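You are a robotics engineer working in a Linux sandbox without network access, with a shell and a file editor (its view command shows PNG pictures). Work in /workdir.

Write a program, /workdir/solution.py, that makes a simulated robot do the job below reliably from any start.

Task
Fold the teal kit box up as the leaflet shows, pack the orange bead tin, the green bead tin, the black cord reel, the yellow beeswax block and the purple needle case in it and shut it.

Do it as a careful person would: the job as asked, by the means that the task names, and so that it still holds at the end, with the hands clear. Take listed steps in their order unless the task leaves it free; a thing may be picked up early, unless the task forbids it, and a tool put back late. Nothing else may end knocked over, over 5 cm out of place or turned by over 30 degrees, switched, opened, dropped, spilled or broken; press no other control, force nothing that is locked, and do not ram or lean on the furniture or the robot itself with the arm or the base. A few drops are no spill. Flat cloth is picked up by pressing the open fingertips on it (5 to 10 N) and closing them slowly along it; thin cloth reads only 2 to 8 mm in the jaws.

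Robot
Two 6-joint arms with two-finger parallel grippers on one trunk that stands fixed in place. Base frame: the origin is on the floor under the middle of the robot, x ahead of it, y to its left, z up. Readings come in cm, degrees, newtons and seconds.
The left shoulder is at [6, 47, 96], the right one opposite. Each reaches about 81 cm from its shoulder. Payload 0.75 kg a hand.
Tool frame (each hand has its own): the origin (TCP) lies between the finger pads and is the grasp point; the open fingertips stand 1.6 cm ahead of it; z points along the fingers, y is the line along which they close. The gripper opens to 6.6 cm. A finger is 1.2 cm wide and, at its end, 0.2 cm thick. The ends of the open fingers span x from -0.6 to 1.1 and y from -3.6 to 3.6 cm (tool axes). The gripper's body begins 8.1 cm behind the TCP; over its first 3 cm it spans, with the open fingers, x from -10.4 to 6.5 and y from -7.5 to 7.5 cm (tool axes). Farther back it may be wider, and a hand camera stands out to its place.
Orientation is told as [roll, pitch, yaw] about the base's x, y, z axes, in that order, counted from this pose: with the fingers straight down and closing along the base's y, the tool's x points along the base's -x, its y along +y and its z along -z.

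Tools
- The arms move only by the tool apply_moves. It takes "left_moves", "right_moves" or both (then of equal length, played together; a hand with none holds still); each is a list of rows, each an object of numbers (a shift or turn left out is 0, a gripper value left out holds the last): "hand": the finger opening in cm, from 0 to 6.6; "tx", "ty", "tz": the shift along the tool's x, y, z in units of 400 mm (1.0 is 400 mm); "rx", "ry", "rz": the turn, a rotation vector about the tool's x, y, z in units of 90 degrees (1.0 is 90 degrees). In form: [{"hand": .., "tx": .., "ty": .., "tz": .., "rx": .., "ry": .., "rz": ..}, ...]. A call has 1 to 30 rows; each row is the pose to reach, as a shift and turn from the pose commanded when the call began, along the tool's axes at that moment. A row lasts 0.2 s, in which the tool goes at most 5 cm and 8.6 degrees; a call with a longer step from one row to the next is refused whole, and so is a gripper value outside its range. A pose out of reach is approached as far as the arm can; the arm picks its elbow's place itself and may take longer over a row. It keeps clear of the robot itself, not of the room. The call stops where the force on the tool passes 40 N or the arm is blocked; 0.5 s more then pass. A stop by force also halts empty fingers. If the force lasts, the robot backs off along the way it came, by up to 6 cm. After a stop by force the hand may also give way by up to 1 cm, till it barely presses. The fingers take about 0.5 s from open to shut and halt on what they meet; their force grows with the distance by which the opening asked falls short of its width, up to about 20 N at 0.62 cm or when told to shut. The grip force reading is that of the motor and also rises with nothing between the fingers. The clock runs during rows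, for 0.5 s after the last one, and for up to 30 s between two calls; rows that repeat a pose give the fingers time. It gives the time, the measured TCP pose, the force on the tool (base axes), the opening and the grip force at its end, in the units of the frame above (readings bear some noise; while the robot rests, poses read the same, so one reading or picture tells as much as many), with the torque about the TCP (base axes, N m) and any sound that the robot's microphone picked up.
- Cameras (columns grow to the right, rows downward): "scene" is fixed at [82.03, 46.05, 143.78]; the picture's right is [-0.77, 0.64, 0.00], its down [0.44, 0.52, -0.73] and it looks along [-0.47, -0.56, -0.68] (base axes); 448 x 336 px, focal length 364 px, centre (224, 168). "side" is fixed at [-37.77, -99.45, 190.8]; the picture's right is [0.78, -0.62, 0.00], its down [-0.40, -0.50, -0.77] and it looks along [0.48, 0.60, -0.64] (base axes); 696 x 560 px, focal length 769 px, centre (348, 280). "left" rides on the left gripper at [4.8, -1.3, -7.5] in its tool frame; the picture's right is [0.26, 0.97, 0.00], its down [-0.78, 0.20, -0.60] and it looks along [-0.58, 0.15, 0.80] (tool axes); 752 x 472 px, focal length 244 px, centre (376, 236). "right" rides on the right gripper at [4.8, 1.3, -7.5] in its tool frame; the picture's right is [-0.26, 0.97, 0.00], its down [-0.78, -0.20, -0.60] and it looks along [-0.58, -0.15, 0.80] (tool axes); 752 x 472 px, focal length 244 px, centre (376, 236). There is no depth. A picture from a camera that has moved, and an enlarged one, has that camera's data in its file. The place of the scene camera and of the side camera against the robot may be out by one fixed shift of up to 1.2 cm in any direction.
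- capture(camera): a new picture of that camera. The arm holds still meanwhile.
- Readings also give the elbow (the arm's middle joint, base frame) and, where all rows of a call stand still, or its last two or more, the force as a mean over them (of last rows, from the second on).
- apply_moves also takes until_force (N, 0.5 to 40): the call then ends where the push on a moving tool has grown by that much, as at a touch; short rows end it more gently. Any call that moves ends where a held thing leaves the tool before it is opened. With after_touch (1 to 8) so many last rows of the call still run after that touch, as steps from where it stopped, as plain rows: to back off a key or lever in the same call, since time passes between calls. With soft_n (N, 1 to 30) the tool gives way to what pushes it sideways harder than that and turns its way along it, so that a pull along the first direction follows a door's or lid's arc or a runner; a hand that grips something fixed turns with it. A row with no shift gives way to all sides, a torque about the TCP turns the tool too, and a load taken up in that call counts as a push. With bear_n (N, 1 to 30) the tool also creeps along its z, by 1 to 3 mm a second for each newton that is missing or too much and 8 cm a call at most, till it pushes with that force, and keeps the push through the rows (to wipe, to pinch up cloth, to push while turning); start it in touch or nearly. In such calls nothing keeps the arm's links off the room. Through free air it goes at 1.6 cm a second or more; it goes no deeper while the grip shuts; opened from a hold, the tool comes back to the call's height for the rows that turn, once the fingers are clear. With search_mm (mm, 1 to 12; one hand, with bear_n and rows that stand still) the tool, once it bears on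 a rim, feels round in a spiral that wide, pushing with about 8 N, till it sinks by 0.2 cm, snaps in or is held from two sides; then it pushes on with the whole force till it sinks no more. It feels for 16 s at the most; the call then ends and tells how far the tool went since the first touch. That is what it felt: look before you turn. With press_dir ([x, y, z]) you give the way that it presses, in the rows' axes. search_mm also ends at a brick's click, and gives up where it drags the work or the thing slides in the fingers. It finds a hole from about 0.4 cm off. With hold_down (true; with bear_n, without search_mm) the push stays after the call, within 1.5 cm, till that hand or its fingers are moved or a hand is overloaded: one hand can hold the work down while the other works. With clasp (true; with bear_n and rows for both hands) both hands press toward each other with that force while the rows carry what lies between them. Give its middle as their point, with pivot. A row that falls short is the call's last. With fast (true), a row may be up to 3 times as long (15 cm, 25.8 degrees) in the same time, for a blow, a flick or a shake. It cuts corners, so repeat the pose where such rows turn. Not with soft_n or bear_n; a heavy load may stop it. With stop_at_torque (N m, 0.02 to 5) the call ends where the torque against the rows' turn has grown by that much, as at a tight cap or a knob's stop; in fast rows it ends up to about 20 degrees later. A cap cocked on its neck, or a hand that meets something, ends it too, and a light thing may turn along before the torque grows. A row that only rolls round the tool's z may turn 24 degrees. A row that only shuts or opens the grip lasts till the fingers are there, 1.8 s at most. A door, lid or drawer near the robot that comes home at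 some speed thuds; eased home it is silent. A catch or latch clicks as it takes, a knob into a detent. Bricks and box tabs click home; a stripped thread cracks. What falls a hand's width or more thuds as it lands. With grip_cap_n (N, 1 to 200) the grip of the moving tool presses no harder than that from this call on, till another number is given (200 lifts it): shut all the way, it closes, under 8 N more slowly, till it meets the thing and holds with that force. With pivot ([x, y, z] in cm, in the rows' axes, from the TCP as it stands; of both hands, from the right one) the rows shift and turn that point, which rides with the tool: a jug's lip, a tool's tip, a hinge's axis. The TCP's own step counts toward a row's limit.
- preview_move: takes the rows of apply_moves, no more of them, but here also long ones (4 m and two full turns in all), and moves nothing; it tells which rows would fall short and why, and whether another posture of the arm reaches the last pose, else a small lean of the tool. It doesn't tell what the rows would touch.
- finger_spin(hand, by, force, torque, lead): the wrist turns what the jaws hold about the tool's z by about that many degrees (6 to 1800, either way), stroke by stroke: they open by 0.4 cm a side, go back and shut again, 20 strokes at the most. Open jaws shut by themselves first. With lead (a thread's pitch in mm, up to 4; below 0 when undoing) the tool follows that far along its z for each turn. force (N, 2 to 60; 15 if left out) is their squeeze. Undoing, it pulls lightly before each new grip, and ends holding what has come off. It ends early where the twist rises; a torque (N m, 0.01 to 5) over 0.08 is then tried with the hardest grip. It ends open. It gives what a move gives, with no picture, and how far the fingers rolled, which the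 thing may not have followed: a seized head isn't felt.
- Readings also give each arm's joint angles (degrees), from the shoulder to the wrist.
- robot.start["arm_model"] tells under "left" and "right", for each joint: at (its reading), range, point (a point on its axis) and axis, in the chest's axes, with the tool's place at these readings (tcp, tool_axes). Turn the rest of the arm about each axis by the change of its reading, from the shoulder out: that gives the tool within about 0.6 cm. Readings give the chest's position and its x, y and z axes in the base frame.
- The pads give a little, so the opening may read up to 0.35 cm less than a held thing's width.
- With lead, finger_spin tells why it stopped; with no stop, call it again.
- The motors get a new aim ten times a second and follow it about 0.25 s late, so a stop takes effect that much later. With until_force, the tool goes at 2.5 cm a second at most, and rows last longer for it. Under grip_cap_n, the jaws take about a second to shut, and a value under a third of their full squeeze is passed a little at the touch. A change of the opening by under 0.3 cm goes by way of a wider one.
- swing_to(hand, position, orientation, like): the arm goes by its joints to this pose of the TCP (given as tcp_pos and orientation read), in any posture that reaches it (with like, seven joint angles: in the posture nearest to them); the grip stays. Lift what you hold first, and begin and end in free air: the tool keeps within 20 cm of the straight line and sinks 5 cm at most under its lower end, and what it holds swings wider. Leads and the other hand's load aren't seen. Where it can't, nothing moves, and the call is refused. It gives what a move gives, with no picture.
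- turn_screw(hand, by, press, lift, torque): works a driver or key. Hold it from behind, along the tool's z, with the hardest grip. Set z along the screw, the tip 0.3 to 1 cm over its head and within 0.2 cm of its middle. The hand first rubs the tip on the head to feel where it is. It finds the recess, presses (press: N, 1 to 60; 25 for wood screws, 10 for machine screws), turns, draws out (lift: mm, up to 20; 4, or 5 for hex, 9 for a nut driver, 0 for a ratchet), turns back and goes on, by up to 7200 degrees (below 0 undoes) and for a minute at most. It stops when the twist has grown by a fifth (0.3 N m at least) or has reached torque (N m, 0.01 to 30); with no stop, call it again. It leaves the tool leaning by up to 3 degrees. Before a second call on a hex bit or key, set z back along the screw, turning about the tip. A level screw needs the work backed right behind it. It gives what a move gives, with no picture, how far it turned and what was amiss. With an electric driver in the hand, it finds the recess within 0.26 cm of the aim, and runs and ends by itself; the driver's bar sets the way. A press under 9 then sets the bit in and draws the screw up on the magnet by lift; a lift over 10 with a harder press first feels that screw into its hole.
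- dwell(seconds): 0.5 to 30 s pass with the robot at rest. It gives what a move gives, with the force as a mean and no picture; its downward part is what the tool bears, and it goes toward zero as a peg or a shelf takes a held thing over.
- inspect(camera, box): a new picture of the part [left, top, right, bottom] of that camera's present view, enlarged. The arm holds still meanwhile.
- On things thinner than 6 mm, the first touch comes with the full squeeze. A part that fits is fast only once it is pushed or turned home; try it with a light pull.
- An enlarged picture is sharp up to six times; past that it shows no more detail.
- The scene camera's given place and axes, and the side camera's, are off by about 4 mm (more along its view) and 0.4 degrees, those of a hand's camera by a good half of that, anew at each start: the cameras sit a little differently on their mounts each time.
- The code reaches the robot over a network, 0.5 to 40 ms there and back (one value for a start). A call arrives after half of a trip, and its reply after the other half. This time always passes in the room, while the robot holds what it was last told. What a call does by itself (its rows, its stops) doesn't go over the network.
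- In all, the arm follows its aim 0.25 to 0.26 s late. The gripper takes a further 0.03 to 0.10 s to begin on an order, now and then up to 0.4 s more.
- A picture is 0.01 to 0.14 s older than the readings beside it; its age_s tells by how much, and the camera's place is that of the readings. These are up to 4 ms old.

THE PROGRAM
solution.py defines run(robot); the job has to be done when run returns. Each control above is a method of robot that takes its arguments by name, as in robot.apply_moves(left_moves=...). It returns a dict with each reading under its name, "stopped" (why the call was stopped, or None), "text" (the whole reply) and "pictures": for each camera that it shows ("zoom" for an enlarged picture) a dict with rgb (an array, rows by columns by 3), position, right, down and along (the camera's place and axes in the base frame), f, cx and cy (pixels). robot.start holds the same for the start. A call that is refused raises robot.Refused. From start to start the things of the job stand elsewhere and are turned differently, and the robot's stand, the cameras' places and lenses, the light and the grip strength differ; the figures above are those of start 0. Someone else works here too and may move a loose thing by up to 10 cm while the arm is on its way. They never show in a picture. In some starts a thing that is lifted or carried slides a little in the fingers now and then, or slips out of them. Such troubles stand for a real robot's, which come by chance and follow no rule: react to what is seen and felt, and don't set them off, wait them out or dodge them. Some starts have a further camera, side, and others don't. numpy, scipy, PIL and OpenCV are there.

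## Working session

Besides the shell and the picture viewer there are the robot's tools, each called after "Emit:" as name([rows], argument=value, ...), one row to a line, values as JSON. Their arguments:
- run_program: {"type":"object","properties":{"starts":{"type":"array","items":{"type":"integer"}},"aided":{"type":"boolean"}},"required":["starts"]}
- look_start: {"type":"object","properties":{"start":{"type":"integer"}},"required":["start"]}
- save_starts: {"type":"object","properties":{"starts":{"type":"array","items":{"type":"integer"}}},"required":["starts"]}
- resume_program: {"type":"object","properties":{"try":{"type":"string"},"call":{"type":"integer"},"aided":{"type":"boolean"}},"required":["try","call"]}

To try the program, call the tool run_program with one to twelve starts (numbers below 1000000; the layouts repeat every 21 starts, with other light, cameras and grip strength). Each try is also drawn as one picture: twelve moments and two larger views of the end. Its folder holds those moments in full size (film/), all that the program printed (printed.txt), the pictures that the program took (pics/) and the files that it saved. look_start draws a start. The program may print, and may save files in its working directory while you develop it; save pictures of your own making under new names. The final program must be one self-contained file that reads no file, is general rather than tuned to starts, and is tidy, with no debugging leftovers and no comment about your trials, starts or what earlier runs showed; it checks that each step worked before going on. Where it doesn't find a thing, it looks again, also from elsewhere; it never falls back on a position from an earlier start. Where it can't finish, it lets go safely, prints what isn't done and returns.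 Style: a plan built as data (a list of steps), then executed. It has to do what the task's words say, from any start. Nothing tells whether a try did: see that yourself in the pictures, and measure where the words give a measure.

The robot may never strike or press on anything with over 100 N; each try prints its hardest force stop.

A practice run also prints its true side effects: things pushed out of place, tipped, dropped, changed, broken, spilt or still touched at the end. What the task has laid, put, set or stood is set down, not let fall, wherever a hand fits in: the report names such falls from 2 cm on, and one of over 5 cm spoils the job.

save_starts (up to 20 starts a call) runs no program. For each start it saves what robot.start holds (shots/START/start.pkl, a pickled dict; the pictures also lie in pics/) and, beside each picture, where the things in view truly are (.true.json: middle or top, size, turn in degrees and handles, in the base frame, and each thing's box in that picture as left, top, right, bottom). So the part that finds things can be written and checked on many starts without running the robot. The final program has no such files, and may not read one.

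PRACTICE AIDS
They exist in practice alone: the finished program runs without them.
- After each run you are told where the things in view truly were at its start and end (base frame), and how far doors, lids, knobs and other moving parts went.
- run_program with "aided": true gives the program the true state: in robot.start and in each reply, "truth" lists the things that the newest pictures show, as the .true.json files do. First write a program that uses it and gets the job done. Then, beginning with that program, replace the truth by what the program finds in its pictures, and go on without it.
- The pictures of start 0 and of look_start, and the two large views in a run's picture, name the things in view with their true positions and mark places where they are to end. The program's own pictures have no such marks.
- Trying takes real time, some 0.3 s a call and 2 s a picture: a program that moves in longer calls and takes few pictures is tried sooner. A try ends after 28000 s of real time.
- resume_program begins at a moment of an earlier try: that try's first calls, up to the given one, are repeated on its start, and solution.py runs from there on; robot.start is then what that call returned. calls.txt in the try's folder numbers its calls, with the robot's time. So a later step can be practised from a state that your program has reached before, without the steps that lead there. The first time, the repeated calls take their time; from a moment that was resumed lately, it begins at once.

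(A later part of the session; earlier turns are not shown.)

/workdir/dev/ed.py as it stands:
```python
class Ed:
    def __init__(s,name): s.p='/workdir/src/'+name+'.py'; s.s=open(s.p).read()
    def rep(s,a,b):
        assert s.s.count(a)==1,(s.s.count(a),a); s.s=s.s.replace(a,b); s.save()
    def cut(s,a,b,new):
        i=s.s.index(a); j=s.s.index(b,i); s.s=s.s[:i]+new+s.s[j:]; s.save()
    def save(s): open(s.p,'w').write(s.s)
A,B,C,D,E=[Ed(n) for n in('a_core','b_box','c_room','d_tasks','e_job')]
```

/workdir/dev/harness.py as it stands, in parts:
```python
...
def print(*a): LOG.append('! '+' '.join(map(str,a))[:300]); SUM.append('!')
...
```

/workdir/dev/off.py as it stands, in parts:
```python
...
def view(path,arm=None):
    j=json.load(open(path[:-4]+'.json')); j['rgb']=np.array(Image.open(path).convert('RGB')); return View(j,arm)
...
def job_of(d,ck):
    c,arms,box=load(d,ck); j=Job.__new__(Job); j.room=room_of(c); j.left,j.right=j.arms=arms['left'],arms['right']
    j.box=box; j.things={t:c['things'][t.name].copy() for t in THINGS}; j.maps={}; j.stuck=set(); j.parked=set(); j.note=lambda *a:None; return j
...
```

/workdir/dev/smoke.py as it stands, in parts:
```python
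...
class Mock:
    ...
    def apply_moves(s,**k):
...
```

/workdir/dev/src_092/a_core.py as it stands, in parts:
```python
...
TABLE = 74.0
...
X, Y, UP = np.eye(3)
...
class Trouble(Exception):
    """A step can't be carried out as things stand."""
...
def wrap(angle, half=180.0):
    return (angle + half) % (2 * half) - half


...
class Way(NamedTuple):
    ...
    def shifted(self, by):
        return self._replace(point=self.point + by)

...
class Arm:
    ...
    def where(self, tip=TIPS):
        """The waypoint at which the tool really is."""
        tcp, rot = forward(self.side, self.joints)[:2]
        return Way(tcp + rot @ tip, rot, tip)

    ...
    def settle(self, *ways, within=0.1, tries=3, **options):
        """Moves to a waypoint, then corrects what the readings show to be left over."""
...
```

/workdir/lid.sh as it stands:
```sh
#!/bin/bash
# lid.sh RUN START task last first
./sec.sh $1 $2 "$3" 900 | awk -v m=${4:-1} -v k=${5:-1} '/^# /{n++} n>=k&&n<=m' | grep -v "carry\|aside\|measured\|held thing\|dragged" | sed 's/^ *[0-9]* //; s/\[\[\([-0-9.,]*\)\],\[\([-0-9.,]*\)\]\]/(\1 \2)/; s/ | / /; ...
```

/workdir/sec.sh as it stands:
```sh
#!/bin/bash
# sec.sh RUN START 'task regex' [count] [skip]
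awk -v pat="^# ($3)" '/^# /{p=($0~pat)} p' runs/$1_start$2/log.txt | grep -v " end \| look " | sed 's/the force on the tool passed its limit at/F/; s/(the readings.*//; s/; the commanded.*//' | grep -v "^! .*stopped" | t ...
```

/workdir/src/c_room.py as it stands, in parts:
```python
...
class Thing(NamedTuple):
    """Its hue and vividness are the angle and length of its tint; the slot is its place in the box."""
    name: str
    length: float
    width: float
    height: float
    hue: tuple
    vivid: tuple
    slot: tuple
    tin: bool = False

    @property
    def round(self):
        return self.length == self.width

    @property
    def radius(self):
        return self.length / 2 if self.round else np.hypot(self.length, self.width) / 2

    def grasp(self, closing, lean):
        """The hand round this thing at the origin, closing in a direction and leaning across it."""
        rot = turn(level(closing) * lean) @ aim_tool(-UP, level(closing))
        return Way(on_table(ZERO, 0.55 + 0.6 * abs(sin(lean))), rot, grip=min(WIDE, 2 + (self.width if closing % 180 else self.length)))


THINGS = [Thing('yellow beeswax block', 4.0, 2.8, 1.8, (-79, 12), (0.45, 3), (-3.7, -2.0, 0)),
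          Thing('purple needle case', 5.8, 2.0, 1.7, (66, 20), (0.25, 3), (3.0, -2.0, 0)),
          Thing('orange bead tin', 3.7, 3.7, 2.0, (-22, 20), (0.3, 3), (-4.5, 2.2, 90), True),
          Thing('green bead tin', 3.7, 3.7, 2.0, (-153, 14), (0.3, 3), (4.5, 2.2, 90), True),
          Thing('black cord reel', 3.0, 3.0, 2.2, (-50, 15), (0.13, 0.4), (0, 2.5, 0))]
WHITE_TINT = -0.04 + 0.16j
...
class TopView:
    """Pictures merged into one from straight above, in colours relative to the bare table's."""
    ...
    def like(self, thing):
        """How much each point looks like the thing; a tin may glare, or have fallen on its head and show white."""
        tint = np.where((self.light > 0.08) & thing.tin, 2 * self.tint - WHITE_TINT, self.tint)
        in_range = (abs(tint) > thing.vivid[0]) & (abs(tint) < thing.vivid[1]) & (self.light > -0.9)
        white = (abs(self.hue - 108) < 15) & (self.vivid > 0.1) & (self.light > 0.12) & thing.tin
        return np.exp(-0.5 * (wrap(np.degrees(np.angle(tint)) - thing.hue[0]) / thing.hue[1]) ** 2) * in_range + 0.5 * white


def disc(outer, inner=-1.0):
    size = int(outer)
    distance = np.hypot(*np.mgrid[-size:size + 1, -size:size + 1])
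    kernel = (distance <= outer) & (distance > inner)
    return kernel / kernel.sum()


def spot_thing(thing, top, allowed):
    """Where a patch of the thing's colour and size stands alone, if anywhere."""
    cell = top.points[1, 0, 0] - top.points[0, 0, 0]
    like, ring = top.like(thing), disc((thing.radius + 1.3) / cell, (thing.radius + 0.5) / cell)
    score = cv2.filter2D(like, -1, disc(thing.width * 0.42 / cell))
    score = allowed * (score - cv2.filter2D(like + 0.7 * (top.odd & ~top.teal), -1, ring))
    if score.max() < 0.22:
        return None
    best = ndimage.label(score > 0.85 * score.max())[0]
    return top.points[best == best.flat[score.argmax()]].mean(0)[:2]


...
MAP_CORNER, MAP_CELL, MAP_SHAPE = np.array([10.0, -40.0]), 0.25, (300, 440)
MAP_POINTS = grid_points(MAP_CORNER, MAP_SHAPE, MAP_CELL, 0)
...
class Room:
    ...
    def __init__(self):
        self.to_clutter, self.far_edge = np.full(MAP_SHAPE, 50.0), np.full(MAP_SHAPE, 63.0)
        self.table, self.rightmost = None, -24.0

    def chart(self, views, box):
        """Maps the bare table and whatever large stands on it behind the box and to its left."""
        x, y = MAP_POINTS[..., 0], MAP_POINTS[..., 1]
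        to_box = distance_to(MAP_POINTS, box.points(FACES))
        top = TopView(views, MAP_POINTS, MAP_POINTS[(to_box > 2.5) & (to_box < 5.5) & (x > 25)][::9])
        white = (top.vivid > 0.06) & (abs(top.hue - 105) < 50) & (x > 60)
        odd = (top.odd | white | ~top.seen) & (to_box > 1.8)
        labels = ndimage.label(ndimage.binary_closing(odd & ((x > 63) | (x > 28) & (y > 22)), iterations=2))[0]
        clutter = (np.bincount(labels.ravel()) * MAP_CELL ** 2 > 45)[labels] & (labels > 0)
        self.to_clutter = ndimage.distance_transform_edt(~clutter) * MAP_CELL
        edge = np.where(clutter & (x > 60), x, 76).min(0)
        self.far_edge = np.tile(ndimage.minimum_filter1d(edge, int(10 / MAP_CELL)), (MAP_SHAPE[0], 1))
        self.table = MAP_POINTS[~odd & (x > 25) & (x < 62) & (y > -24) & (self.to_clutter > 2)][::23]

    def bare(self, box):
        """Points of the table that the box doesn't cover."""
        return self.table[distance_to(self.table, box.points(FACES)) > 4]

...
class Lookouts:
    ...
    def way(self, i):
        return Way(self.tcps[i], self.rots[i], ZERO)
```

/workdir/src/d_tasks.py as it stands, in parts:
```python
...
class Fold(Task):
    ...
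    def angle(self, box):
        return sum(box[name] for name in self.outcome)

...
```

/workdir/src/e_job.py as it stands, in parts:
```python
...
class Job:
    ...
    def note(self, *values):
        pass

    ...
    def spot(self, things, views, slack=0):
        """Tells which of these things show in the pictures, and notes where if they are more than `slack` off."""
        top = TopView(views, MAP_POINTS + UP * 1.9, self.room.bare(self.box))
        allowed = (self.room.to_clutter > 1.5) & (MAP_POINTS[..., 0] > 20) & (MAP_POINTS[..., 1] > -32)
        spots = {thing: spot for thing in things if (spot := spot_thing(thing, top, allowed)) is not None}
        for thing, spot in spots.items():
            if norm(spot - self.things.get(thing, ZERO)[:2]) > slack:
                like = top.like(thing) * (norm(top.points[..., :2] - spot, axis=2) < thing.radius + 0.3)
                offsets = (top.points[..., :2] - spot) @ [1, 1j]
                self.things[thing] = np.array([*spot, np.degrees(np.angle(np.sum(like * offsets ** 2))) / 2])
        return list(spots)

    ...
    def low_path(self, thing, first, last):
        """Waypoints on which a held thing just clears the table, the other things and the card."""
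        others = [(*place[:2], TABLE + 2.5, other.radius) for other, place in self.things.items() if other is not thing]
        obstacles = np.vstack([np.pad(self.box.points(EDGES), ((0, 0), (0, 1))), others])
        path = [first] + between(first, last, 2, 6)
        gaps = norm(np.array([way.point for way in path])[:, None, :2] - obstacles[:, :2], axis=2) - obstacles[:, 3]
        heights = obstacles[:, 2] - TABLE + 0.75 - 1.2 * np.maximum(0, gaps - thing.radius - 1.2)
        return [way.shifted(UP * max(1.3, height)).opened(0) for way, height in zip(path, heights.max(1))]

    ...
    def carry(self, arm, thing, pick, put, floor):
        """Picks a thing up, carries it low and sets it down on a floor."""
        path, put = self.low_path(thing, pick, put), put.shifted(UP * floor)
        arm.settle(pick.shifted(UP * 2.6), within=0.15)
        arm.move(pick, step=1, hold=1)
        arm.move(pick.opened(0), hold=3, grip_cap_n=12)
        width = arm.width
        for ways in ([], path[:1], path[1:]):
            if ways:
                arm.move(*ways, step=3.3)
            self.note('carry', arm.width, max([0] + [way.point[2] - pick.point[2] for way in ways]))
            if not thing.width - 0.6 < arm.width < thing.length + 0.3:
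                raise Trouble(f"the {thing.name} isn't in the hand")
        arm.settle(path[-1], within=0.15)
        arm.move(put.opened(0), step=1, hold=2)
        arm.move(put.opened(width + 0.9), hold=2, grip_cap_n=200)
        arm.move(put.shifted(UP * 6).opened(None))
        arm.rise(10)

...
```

View /workdir/pics/m.png

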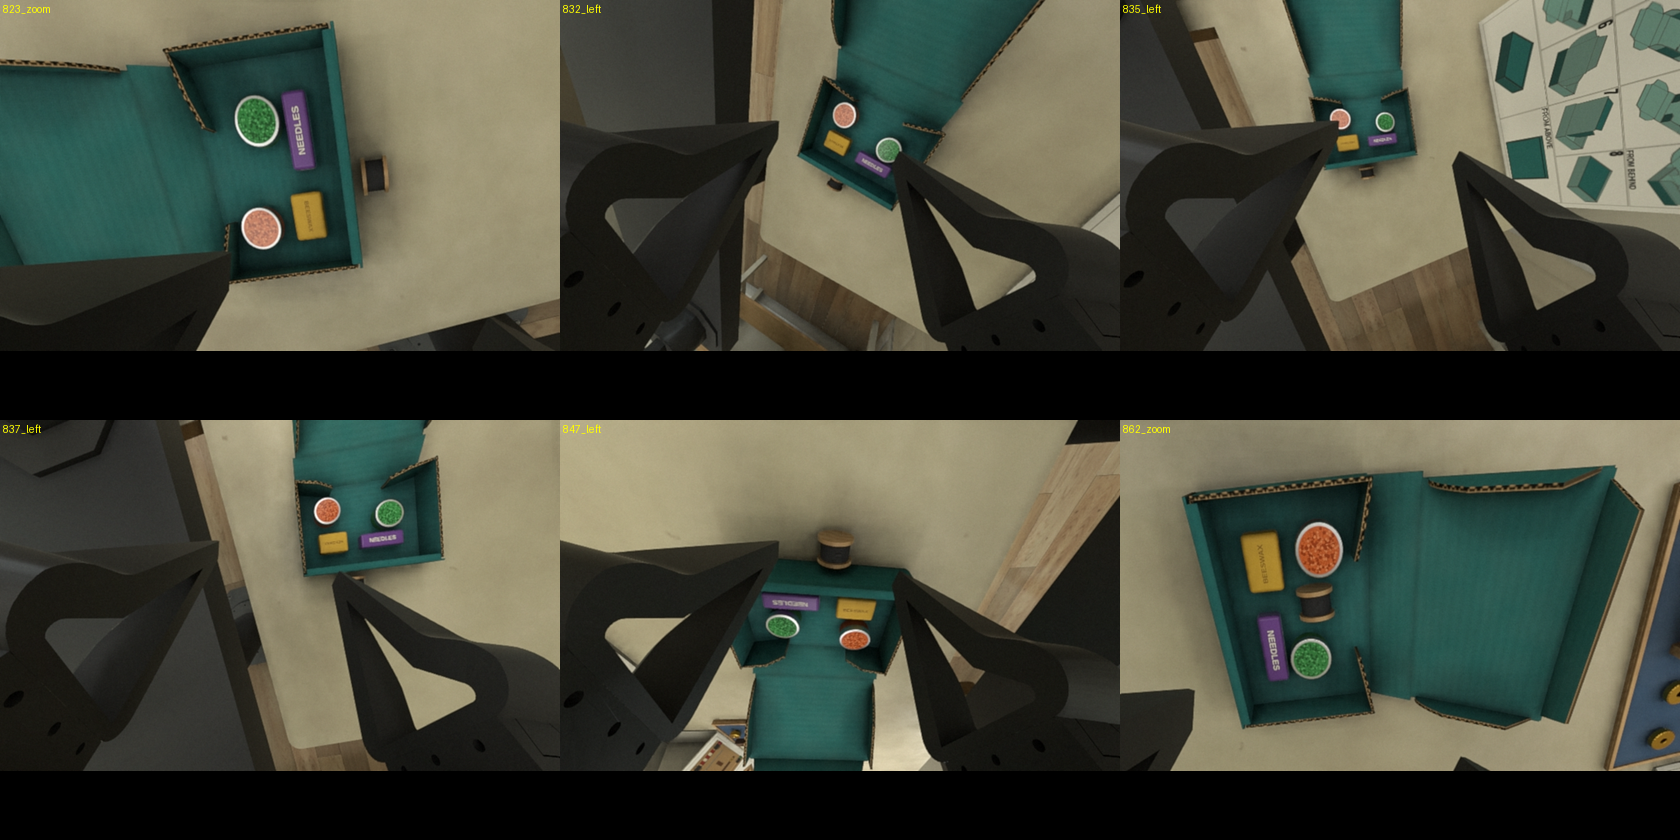

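```bash
cd /workdir && PYTHONPATH=dev python3 - <<'E'
from ed import *
C.rep('''    """Its hue and vividness are the angle and length of its tint; the slot is its place in the box."""''','''    """Its hue and vividness are the angle and length of its tint; the slot is its place in the box.

    `fallen` is how much lighter than the table the colourless side is that it shows once it has fallen over.
    """''')
C.rep("    tin: bool = False\n","    fallen: tuple = (0, 0)\n")
C.rep("(-4.5, 2.2, 90), True)","(-4.5, 2.2, 90), (0.12, 3))")
C.rep("(4.5, 2.2, 90), True)","(4.5, 2.2, 90), (0.12, 3))")
C.rep("(0.13, 0.4), (0, 2.5, 0))]","(0.13, 0.4), (0, 2.5, 0), (-3, -0.7))]")
C.cut('        """How much each point looks like the thing; a tin','\n\ndef disc(','''        """How much each point looks like the thing, which may have fallen over, and may glare if it is a tin."""
        tint = np.where((self.light > 0.08) & ('tin' in thing.name), 2 * self.tint - WHITE_TINT, self.tint)
        in_range = (abs(tint) > thing.vivid[0]) & (abs(tint) < thing.vivid[1]) & (self.light > -0.9)
        fallen = (abs(self.tint - WHITE_TINT) < 0.09) & (self.light > thing.fallen[0]) & (self.light < thing.fallen[1])
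        return np.exp(-0.5 * (wrap(np.degrees(np.angle(tint)) - thing.hue[0]) / thing.hue[1]) ** 2) * in_range + 0.6 * fallen
''')
C.rep("cv2.filter2D(like + 0.7 * (top.odd & ~top.teal), -1, ring))","cv2.filter2D(like + 0.7 * (top.odd & ~top.teal) + 0.4 * ~top.seen, -1, ring))")
C.rep("        self.table, self.rightmost = None, -24.0\n","        self.table, self.usable, self.rightmost = None, None, -24.0\n")
C.rep("""        self.table = MAP_POINTS[~odd""","""        floor = cv2.morphologyEx(np.uint8(ndimage.binary_closing(top.odd & (to_box > 1.8), iterations=2)), cv2.MORPH_OPEN, np.uint8(disc(15) > 0))
        self.usable = (self.to_clutter > 1.5) & (floor == 0) & (x > 22) & (y > -32)
        self.table = MAP_POINTS[~odd""")
C.rep('''"""Maps the bare table and whatever large stands on it behind the box and to its left."""''','''"""Maps the bare table, the floor round it and whatever large stands behind the box and to its left."""''')
E.rep("""        allowed = (self.room.to_clutter > 1.5) & (MAP_POINTS[..., 0] > 20) & (MAP_POINTS[..., 1] > -32)
""","")
E.rep("spot_thing(thing, top, allowed))","spot_thing(thing, top, self.room.usable))")
E.rep("heights = obstacles[:, 2] - TABLE + 0.75 - 1.2","heights = obstacles[:, 2] - TABLE + 0.9 - 1.2")
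E.cut("        width = arm.width\n        for ways in ([], path[:1]","        arm.settle(path[-1], within=0.15)\n","""        width, top = arm.width, np.argmax([way.point[2] for way in path]) + 1
        short = np.clip(arm.where().point[2] - pick.point[2], 0, 0.6)
        path, put = [way.shifted(UP * short) for way in path], put.shifted(UP * short)
        for ways in ([], path[:1], path[1:top], path[top:]):
            if ways:
                arm.settle(*ways, within=0.2, tries=2, step=3.3)
            self.note('carry', arm.width, short, arm.where().point - arm.way.point, max([0] + [way.point[2] - pick.point[2] for way in ways]))
            if not min(thing.width, thing.height) - 0.6 < arm.width < thing.length + 0.6:
                raise Trouble(f"the {thing.name} isn't in the hand")
""")
E.rep("        arm.settle(path[-1], within=0.15)\n","")
E
sed -n '/def carry(/,/arm.rise(10)/p' src/e_job.py
sed -i 's/r.rightmost=c\[.rightmost.\]; return r/r.rightmost=c["rightmost"]; r.usable=(r.to_clutter>1.5)\&(MAP_POINTS[...,0]>22); return r/' dev/off.py
cat > dev/t16.py <<'E'
exec(open('/workdir/dev/off.py').read())
d='runs/092_start16'
job=job_of(d,802); thing=THINGS[4]
np.set_printoptions(linewidth=200,precision=2,suppress=True)
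for name in ('862_zoom','823_zoom','835_left','847_left','805_zoom'):
    v=view(f'{d}/pics/{name}.png',job.left)
    top=TopView([v],MAP_POINTS+UP*1.9,job.room.bare(job.box))
    print(name,[ (t.name[:5],spot_thing(t,top,job.room.usable)) for t in THINGS])
    if name=='862_zoom':
        i,j=((np.array([38.9,25.2])-MAP_CORNER)/MAP_CELL).astype(int); sl=np.s_[i-6:i+7:2,j-6:j+7:2]
        print(top.tint[sl]); print(top.light[sl])
E
python3 dev/t16.py
```

```text
    def carry(self, arm, thing, pick, put, floor):
        """Picks a thing up, carries it low and sets it down on a floor."""
        path, put = self.low_path(thing, pick, put), put.shifted(UP * floor)
        arm.settle(pick.shifted(UP * 2.6), within=0.15)
        arm.move(pick, step=1, hold=1)
        arm.move(pick.opened(0), hold=3, grip_cap_n=12)
        width, top = arm.width, np.argmax([way.point[2] for way in path]) + 1
        short = np.clip(arm.where().point[2] - pick.point[2], 0, 0.6)
        path, put = [way.shifted(UP * short) for way in path], put.shifted(UP * short)
        for ways in ([], path[:1], path[1:top], path[top:]):
            if ways:
                arm.settle(*ways, within=0.2, tries=2, step=3.3)
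            self.note('carry', arm.width, short, arm.where().point - arm.way.point, max([0] + [way.point[2] - pick.point[2] for way in ways]))
            if not min(thing.width, thing.height) - 0.6 < arm.width < thing.length + 0.6:
                raise Trouble(f"the {thing.name} isn't in the hand")
        arm.move(put.opened(0), step=1, hold=2)
        arm.move(put.opened(width + 0.9), hold=2, grip_cap_n=200)
        arm.move(put.shifted(UP * 6).opened(None))
        arm.rise(10)
862_zoom [('yello', array([34.69, 21.83])), ('purpl', array([43.34, 20.14])), ('orang', array([35.08, 26.56])), ('green', array([43.25, 23.5 ])), ('black', array([38.75, 25.2 ]))]
[[-0.66+0.16j -0.28+0.1j  -0.04-0.01j -0.14+0.04j -0.35+0.12j -0.59+0.17j -0.61+0.16j]
 [-0.7 +0.17j  0.16-0.15j  0.15-0.17j  0.11-0.13j  0.1 -0.11j  0.11-0.1j   0.11-0.08j]
 [-0.68+0.17j -0.27+0.19j  0.1 -0.03j  0.14-0.09j  0.13-0.08j  0.12-0.11j  0.12-0.1j ]
 [-0.69+0.17j -0.16+0.18j -0.06+0.17j -0.03+0.2j  -0.05+0.19j -0.05+0.19j -0.53+0.18j]
 [-0.48+0.15j -0.06+0.14j -0.05+0.18j -0.05+0.18j -0.06+0.19j -0.07+0.2j  -0.63+0.19j]
 [-0.34+0.11j  0.17-0.16j  0.13-0.09j  0.06+0.05j -0.03+0.17j  0.01+0.16j -0.2 +0.05j]
 [-0.73+0.17j -0.66+0.18j -0.2 +0.03j  0.06-0.05j  0.09-0.06j  0.07-0.06j -0.55+0.16j]]
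[[-0.79 -0.82 -1.   -0.97 -1.02 -0.92 -0.93]
 [-0.84 -0.35 -0.5  -0.69 -0.78 -0.91 -0.98]
 [-0.79 -1.29 -1.14 -0.33 -0.02 -0.   -0.36]
 [-0.74 -1.28 -1.08 -0.96 -1.   -1.08 -0.86]
 [-0.78 -1.35 -1.06 -0.99 -0.96 -1.12 -0.77]
 [-0.62 -0.25 -0.79 -1.21 -1.08 -1.25 -0.86]
 [-0.59 -0.66 -0.78 -0.26 -0.09 -0.34 -0.54]]
823_zoom [('yello', array([34.85, 21.3 ])), ('purpl', array([42.39, 19.94])), ('orang', array([35.12, 26.  ])), ('green', array([43.19, 23.33])), ('black', array([36.67, 14.72]))]
835_left [('yello', array([35.43, 20.95])), ('purpl', array([42.14, 19.93])), ('orang', None), ('green', array([43.12, 23.25])), ('black', None)]
847_left [('yello', array([34.93, 21.33])), ('purpl', array([39.5 , 20.06])), ('orang', array([35.05, 26.38])), ('green', array([43.33, 23.47])), ('black', array([59.06, 50.69]))]
805_zoom [('yello', array([31.17, 11.69])), ('purpl', array([38.59, 10.47])), ('orang', array([31.6, 16.6])), ('green', array([39.72, 13.67])), ('black', None)]
```

```bash
cd /workdir && PYTHONPATH=dev python3 - <<'E'
from ed import *
E.rep("        path, put = [way.shifted(UP * short) for way in path], put.shifted(UP * short)\n","        path = [way.shifted(UP * short) for way in path]\n")
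E
for s in 17 4 9 23 26; do echo start $s; ./lid.sh 092 $s 'lid' 400 | head -24 | cut -c1-130 | grep -v "^home\|^= est"; done; ls runs/092_start17/r*.png; cat dev/extra.py
```

```text
start 17
# lid call 787 t=1345
route [34.0,16.0,0.0] 2.5 5.4 1 w6.5 g0 F-4/-0 BW39 LID-0 FL53 @35.6,8.0,-18
hold [-0.1,-0.0,-0.1] 21.5 w3.4 g0 F22/-3 BW39 LID-0 FL53 @33.8,16.0,-1
over (-5.0,17.9 -0.3,13.3) w6.5 g0 F2/21 BW39 LID6 FL53 @33.8,16.0,-1
bend (-2.8,17.0 -0.2,13.9) w3.9 g0 F-5/21 BW39 LID6 FL69 @33.8,16.0,-1
bend (-3.2,16.7 -0.2,14.0) w3.9 g1 F-5/20 BW39 LID7 FL75 @33.8,16.1,-1
bend (-3.3,16.2 -0.3,14.0) w3.7 g1 F-3/20 BW39 LID7 FL86 @33.8,16.1,-1
bend (-3.6,16.0 0.2,13.7) w4.5 g21 F5/20 BW39 LID-2 FL77 @33.8,16.0,0
bend (-3.7,15.9 0.1,13.7) w4.5 g21 F13/20 BW39 LID-2 FL78 @33.8,16.0,0
bend (-2.9,15.0 0.8,12.8) w4.4 g21 F12/21 BW39 LID-6 FL97 @33.8,16.0,0
lead 126 (-8.2,11.7 -4.9,11.8) w3.3 g20 F0/18 BW39 LID2 FL119 @33.8,11.9,10
lead 144 (-9.9,9.8 -7.4,10.6) w2.6 g9 F4/19 BW39 LID14 FL94 @33.8,9.4,2
! lid: the lid doesn't follow the fingers
= tru BW46 LID7 FL88 LS90 LF90 LB103 LW99 RS90 RF90 RB103 RW98 @32.9,8.0,1
# lid call 852 t=1436
route [34.0,16.0,0.0] 2.5 4.0 1 w6.5 g0 F2/1 BW46 LID7 FL88 @32.9,8.0,1
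hold [-0.2,-0.0,-0.2] 20.0 w3.4 g0 F20/-4 BW46 LID7 FL88 @33.8,16.2,0
over (-3.6,18.1 1.0,13.5) w6.5 g0 F-2/19 BW46 LID11 FL88 @33.8,16.2,0
bend (-1.8,16.3 1.1,13.6) w4.0 g0 F-5/19 BW46 LID12 FL89 @33.8,15.8,-1
bend (-1.9,15.8 1.0,13.6) w3.6 g0 F-5/20 BW46 LID13 FL98 @33.8,15.8,-1
bend (-1.9,15.6 1.1,13.6) w3.6 g1 F-3/19 BW46 LID13 FL102 @33.8,15.8,-1
bend (-1.9,15.0 0.9,13.3) w3.3 g1 F2/18 BW46 LID13 FL112 @33.8,15.8,-1
bend (-1.5,14.6 1.1,13.1) w3.0 g1 F2/19 BW46 LID13 FL123 @33.8,15.8,-1
start 4
# lid call 813 t=1363
hold [-0.3,0.0,-0.0] 20.9 w3.5 g0 F21/1 BW38 LID-0 FL53 @35.2,13.0,-11
over (-4.6,18.2 0.0,13.6) w6.5 g0 F-3/21 BW38 LID5 FL54 @35.2,12.9,-11 t1
bend (-2.6,16.9 -0.0,13.9) w4.0 g0 F-5/20 BW38 LID6 FL74 @35.1,12.6,-12
bend (-2.9,16.6 -0.0,14.0) w4.0 g0 F-4/19 BW38 LID7 FL80 @35.1,12.6,-12
bend (-3.2,16.1 -0.1,13.9) w3.7 g0 F-3/19 BW38 LID8 FL89 @35.1,12.6,-12
bend (-3.0,15.5 -0.1,13.8) w3.3 g1 F-1/19 BW38 LID8 FL101 @35.1,12.6,-12
bend (-2.7,15.3 -0.2,13.9) w2.8 g2 F1/19 BW38 LID8 FL108 @35.1,12.6,-12
bend (-2.1,15.2 -0.1,13.9) w2.3 g1 F7/20 BW38 LID8 FL117 @35.1,12.6,-12
lead 126 (-7.6,11.8 -5.2,11.9) w2.4 g2 F4/20 BW38 LID32 FL129 @35.1,12.6,-12
lead 144 (-9.4,9.0 -7.1,9.8) w2.4 g2 F3/19 BW38 LID55 FL130 @35.1,12.6,-12
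lead 158 (-10.3,6.5 -8.3,7.9) w2.4 g2 F-2/0 BW38 LID68 FL129 @35.0,12.6,-13
lead 168 (-10.7,5.1 -8.9,6.8) w2.4 g3 F4/-0 BW38 LID78 FL118 @35.2,12.8,-11
pressed (-12.6,4.8 -9.0,4.0) w3.6 g0 F4/1 BW38 LID95 FL85 @35.2,13.0,-11
= tru BW88 LID95 FL84 LS90 LF90 LB91 LW99 RS90 RF90 RB92 RW97 @35.1,13.1,-12
start 9
# lid call 726 t=1312
route [34.0,16.0,0.0] 2.5 8.6 1 w6.6 g0 F-0/1 BW39 LID0 FL53 @36.0,4.2,-39
hold [-0.1,0.0,-0.2] 19.0 w3.5 g0 F19/-4 BW39 LID0 FL53 @34.2,16.2,0
over (-5.0,18.0 -0.3,13.4) w6.6 g0 F3/19 BW39 LID6 FL53 @34.1,16.2,0
bend (-2.8,17.1 -0.3,14.1) w3.9 g0 F-4/20 BW39 LID6 FL69 @34.1,16.2,0
bend (-3.2,16.8 -0.3,14.1) w3.9 g0 F-4/19 BW39 LID7 FL76 @34.1,16.2,0
bend (-3.3,16.2 -0.3,14.0) w3.6 g1 F-2/20 BW39 LID7 FL87 @34.1,16.2,0
bend (-3.3,15.8 -0.4,14.0) w3.3 g0 F2/19 BW39 LID7 FL95 @34.1,16.2,1
bend (-3.0,15.3 -0.4,13.8) w3.0 g1 F2/19 BW39 LID7 FL107 @34.1,16.2,1
bend (-2.5,14.9 -0.1,13.5) w2.7 g2 F4/18 BW39 LID8 FL120 @34.1,16.2,1
lead 126 (-7.3,11.5 -5.1,11.6) w2.2 g4 F2/19 BW39 LID34 FL132 @34.1,16.2,1
lead 144 (-9.5,8.9 -6.8,9.8) w2.7 g2 F2/18 BW39 LID52 FL126 @34.1,16.2,1
lead 158 (-10.3,6.7 -8.4,7.9) w2.1 g4 F3/-4 BW39 LID66 FL135 @34.1,16.0,0
lead 168 (-10.7,4.7 -8.7,6.6) w2.7 g2 F4/-3 BW39 LID76 FL120 @34.1,16.2,-1
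pressed (-12.6,4.7 -9.0,4.0) w3.6 g0 F6/-3 BW39 LID95 FL85 @34.1,16.1,0
= tru BW88 LID95 FL84 LS90 LF90 LB91 LW99 RS90 RF90 RB91 RW99 @34.1,16.2,0
# lid call 783 t=1404
pressed (-12.7,4.7 -9.1,3.9) w3.6 g0 F11/1 BW88 LID95 FL85 @34.1,16.2,0
start 23
# lid call 733 t=1305
hold [-0.2,-0.3,-0.6] 20.6 w3.4 g0 F21/2 BW40 LID0 FL53 @32.6,16.4,-8
over (-4.9,18.1 -0.1,13.5) w6.6 g0 F4/19 BW40 LID6 FL53 @32.7,16.4,-8
bend (-2.8,17.1 -0.2,14.0) w4.0 g0 F-6/19 BW40 LID6 FL69 @32.6,16.5,-8
bend (-3.1,16.8 -0.2,14.1) w4.0 g0 F-4/19 BW40 LID6 FL78 @32.7,16.5,-8
bend (-3.4,16.2 -0.4,14.0) w3.7 g1 F-3/18 BW40 LID8 FL88 @32.7,16.5,-8
bend (-3.2,15.7 -0.3,13.9) w3.3 g1 F-1/18 BW40 LID8 FL100 @32.7,16.5,-8
bend (-3.0,15.5 -0.4,14.0) w3.0 g0 F3/19 BW40 LID8 FL106 @32.7,16.5,-8
bend (-2.1,14.8 -0.0,13.6) w2.3 g4 F3/19 BW40 LID7 FL129 @32.7,16.5,-8
lead 126 (-7.2,11.6 -4.7,11.7) w2.4 g3 F0/18 BW40 LID34 FL134 @32.6,16.5,-7
lead 144 (-9.4,8.9 -7.1,9.8) w2.4 g4 F1/17 BW40 LID53 FL128 @32.6,16.5,-7
lead 158 (-10.6,6.6 -8.6,8.0) w2.4 g2 F4/-3 BW40 LID66 FL127 @32.6,16.2,-7
lead 168 (-10.8,4.7 -9.0,6.4) w2.4 g2 F4/-2 BW40 LID77 FL127 @32.6,16.2,-7
pressed (-12.7,4.8 -9.1,4.0) w3.6 g0 F3/-2 BW40 LID95 FL85 @32.5,16.2,-8
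= tru BW88 LID95 FL84 LS90 LF90 LB93 LW100 RS90 RF90 RB92 RW97 @32.5,16.2,-8
start 26
# lid call 620 t=1078
route [34.0,16.0,0.0] 2.5 7.8 1 w6.5 g0 F2/-0 BW39 LID-0 FL53 @33.7,3.9,-30
hold [0.3,-0.2,-0.1] 20.9 w3.5 g0 F21/-3 BW39 LID-0 FL53 @33.8,16.0,0
over (-5.0,18.3 -0.3,13.7) w6.5 g0 F4/21 BW39 LID6 FL54 @33.8,16.0,0
bend (-2.9,17.0 -0.2,13.9) w4.0 g0 F-6/22 BW39 LID6 FL70 @33.8,16.1,0
bend (-3.2,16.8 -0.2,14.1) w4.0 g0 F-3/19 BW39 LID7 FL75 @33.8,16.1,0
bend (-3.2,16.2 -0.2,14.0) w3.7 g0 F-3/20 BW39 LID7 FL87 @33.8,16.1,0
bend (-3.1,15.8 -0.2,14.0) w3.3 g0 F2/20 BW39 LID8 FL96 @33.8,16.1,0
bend (-3.0,15.3 -0.4,13.8) w2.9 g1 F3/19 BW39 LID8 FL108 @33.8,16.1,0
bend (-2.4,14.9 -0.3,13.6) w2.4 g2 F4/19 BW39 LID8 FL124 @33.8,16.1,0
lead 126 (-7.6,11.8 -5.1,11.9) w2.4 g3 F4/19 BW39 LID34 FL129 @33.8,16.1,0
lead 144 (-9.4,8.9 -7.1,9.8) w2.4 g3 F2/18 BW39 LID56 FL128 @33.8,16.1,0
lead 158 (-10.4,6.4 -8.3,7.8) w2.4 g4 F2/-4 BW39 LID68 FL127 @33.6,16.2,0
lead 168 (-10.6,4.6 -8.8,6.3) w2.4 g4 F3/-3 BW39 LID78 FL126 @33.6,16.2,0
pressed (-12.6,4.9 -9.0,4.1) w3.6 g0 F6/-1 BW39 LID96 FL84 @33.6,15.6,2
= tru BW87 LID96 FL84 LS90 LF90 LB90 LW96 RS90 RF90 RB90 RW99 @33.6,15.6,2
runs/092_start17/r1008.png
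runs/092_start17/r1026.png
runs/092_start17/r1058.png
runs/092_start17/r1074.png
runs/092_start17/r806.png
runs/092_start17/r832.png
runs/092_start17/r872.png
runs/092_start17/r891.png
runs/092_start17/r897.png
runs/092_start17/r905.png
runs/092_start17/r922.png
runs/092_start17/r937.png
runs/092_start17/r963.png
runs/092_start17/r981.png
_n2=Job.note
def _note2(s,*v):
    if v[0] in('over','pressed') or v[0]=='lead' and v[1] in(126,168):
        r=s.robot.capture(camera='right'); cv2.imwrite('r%d.png'%s.robot.n,r['pictures']['right']['rgb'][::,::,::-1])
    if v[0]=='swept':
        v=(*v,_true(s.robot,['left side','right side']).split('@')[0])
    _n2(s,*v)
Job.note=_note2
```

```bash
cd /workdir && grep -n -A12 " over " runs/092_start17/log.txt | head -14 | cut -c1-220; sed -n 178,183p runs/092_start15/log.txt | cut -c1-220; grep -n -A12 " over " runs/092_start9/log.txt | head -14 | cut -c1-170; wc -l runs/092_start17/calls.txt; awk '$1>=868 && $1<=890' runs/092_start17/calls.txt
```

```text
388:  806 over [[-5.09,17.97],[-0.35,13.39]] w6.59 g0 F2/21 | BW39 LID6 FL53 @33.8,16.0,-1 t0
389-  811 bend [[-2.84,17.03],[-0.28,13.98]] w3.98 g0 F-5/21 | BW39 LID6 FL69 @33.8,16.0,-1 t0
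390-  813 bend [[-3.2,16.79],[-0.27,14.09]] w3.98 g1 F-5/20 | BW39 LID7 FL75 @33.8,16.1,-1 t0
391-  814 bend [[-3.32,16.25],[-0.31,14.08]] w3.71 g1 F-3/20 | BW39 LID7 FL86 @33.8,16.1,-1 t0
392-  816 bend [[-3.61,16.09],[0.29,13.74]] w4.56 g21 F5/20 | BW39 LID-2 FL77 @33.8,16.0,0 t0
393-  818 bend [[-3.75,15.95],[0.17,13.7]] w4.52 g21 F13/20 | BW39 LID-2 FL78 @33.8,16.0,0 t0
394-  820 bend [[-2.95,15.08],[0.84,12.82]] w4.41 g21 F12/21 | BW39 LID-6 FL97 @33.8,16.0,0 t0
395-  STOP stopped in row 1 (left hand): the held thing left the tool; the commanded pose is now the measured one
396-  STOP stopped in row 1 (left hand): the held thing left the tool; the commanded pose is now the measured one
397-  STOP stopped in row 1 (left hand): the held thing left the tool; the commanded pose is now the measured one
398-  832 lead 126 [[-8.28,11.73],[-4.93,11.85]] w3.35 g20 F0/18 | BW39 LID2 FL119 @33.8,11.9,10 t0
399-  STOP stopped in row 8 (left hand): the held thing left the tool; the commanded pose is now the measured one
400-  837 lead 144 [[-9.9,9.81],[-7.43,10.64]] w2.61 g9 F4/19 | BW39 LID14 FL94 @33.8,9.4,2 t0
--
  387 roll 196.13 3 [[-3.47,3.88],[0.32,2.12]] w4.18 g2 F10/23 | FW91 WT70 IW34 @40.9,13.7,140 t0
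  STOP stopped in row 2 (left hand): the held thing left the tool; the commanded pose is now the measured one
  STOP stopped in row 2 (left hand): the held thing left the tool; the commanded pose is now the measured one
  393 roll 217.95 3 [[-2.82,2.9],[0.63,1.66]] w3.67 g2 F0/26 | FW86 WT84 IW40 @41.0,14.0,141 t0
  394 roll 244.19 3 [[-1.64,2.29],[0.63,1.69]] w2.35 g7 F-4/25 | FW88 WT85 IW62 @41.0,14.1,141 t0
  396 narrow [[-2.65,0.89],[0.77,0.62]] w3.43 g31 F2/23 | FW83 WT52 IW82 @41.1,14.1,141 t0
362:  747 over [[-5.05,18.07],[-0.31,13.48]] w6.60 g0 F3/19 | BW39 LID6 FL53 @34.1,16.2,0 t0
363-  752 bend [[-2.86,17.19],[-0.32,14.16]] w3.96 g0 F-4/20 | BW39 LID6 FL69 @34.1,16.2,0 t0
364-  754 bend [[-3.29,16.8],[-0.37,14.13]] w3.96 g0 F-4/19 | BW39 LID7 FL76 @34.1,16.2,0 t0
365-  755 bend [[-3.34,16.22],[-0.33,14.08]] w3.69 g1 F-2/20 | BW39 LID7 FL87 @34.1,16.2,0 t0
366-  757 bend [[-3.33,15.83],[-0.46,14.08]] w3.36 g0 F2/19 | BW39 LID7 FL95 @34.1,16.2,1 t0
367-  759 bend [[-3.09,15.37],[-0.43,13.86]] w3.06 g1 F2/19 | BW39 LID7 FL107 @34.1,16.2,1 t0
368-  761 bend [[-2.5,14.99],[-0.18,13.56]] w2.73 g2 F4/18 | BW39 LID8 FL120 @34.1,16.2,1 t0
369-  764 lead 126 [[-7.35,11.58],[-5.1,11.67]] w2.25 g4 F2/19 | BW39 LID34 FL132 @34.1,16.2,1 t0
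370-  765 lead 144 [[-9.5,8.9],[-6.88,9.86]] w2.79 g2 F2/18 | BW39 LID52 FL126 @34.1,16.2,1 t0
371-  767 lead 158 [[-10.3,6.71],[-8.47,7.93]] w2.19 g4 F3/-4 | BW39 LID66 FL135 @34.1,16.0,0 t0
372-  769 lead 168 [[-10.79,4.72],[-8.79,6.63]] w2.76 g2 F4/-3 | BW39 LID76 FL120 @34.1,16.2,-1 t0
373-  771 home [[-11.76,4.82],[-9.01,5.67]] w2.88 g0 F-4/-3 | BW39 LID86 FL92 @34.2,16.1,0 t0
374-  772 home [[-12.76,5.08],[-9.07,5.21]] w3.69 g0 F-2/-4 | BW39 LID87 FL92 @34.2,16.1,0 t0
1096 runs/092_start17/calls.txt
868 1460.7 s swing_to
869 1462.1 s apply_moves
870 1466.0 s apply_moves
871 1467.0 s apply_moves
872 1467.0 s capture
873 1468.2 s apply_moves
874 1469.3 s apply_moves
875 1470.8 s apply_moves
876 1471.8 s apply_moves
877 1473.1 s apply_moves
878 1474.0 s apply_moves
879 1475.4 s apply_moves
880 1476.7 s apply_moves
881 1477.7 s apply_moves
882 1479.5 s apply_moves
883 1480.9 s apply_moves
884 1481.7 s apply_moves
885 1483.1 s apply_moves
886 1484.5 s apply_moves
887 1486.2 s apply_moves
888 1487.6 s apply_moves
889 1490.4 s apply_moves
890 1491.8 s apply_moves
```

```bash
cd /workdir && cat > solution.py <<'E'
def run(robot):
    def go(rows,**k):
        r=robot.apply_moves(left_moves=rows,**k); return '%.2f/%.0f'%(r['left_gripper_width'],r['left_gripper_force'])
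    for rep in range(2):
        go([dict(hand=6.6)]*3)
        for w in (3.95,3.63,3.31,2.99,2.67,2.35,2.03):
            out=[go([dict(hand=w,tx=0.005),dict(tx=0.005)])]
            out+=[go([dict(tx=0.01*(-1)**i)]*(1+i%3)) for i in range(6 if rep==0 else 1)]
            print(w,*out)
    print('small', go([dict(hand=2.2)]), go([dict(tx=0)]), go([dict(hand=2.1)]), go([dict(tx=0)]), go([dict(hand=2.1)]), go([dict(hand=2.1,tx=.01)]))
    print('cap', go([dict(tx=.01)],grip_cap_n=200), go([dict(tx=.01)],grip_cap_n=12), go([dict(tx=.01)],grip_cap_n=200), go([dict(tx=0)]))
    r=robot.apply_moves(left_moves=[dict(hand=2.0,tx=.01)]); print(r['text'][:900])
E
```

```text
(no output)
```

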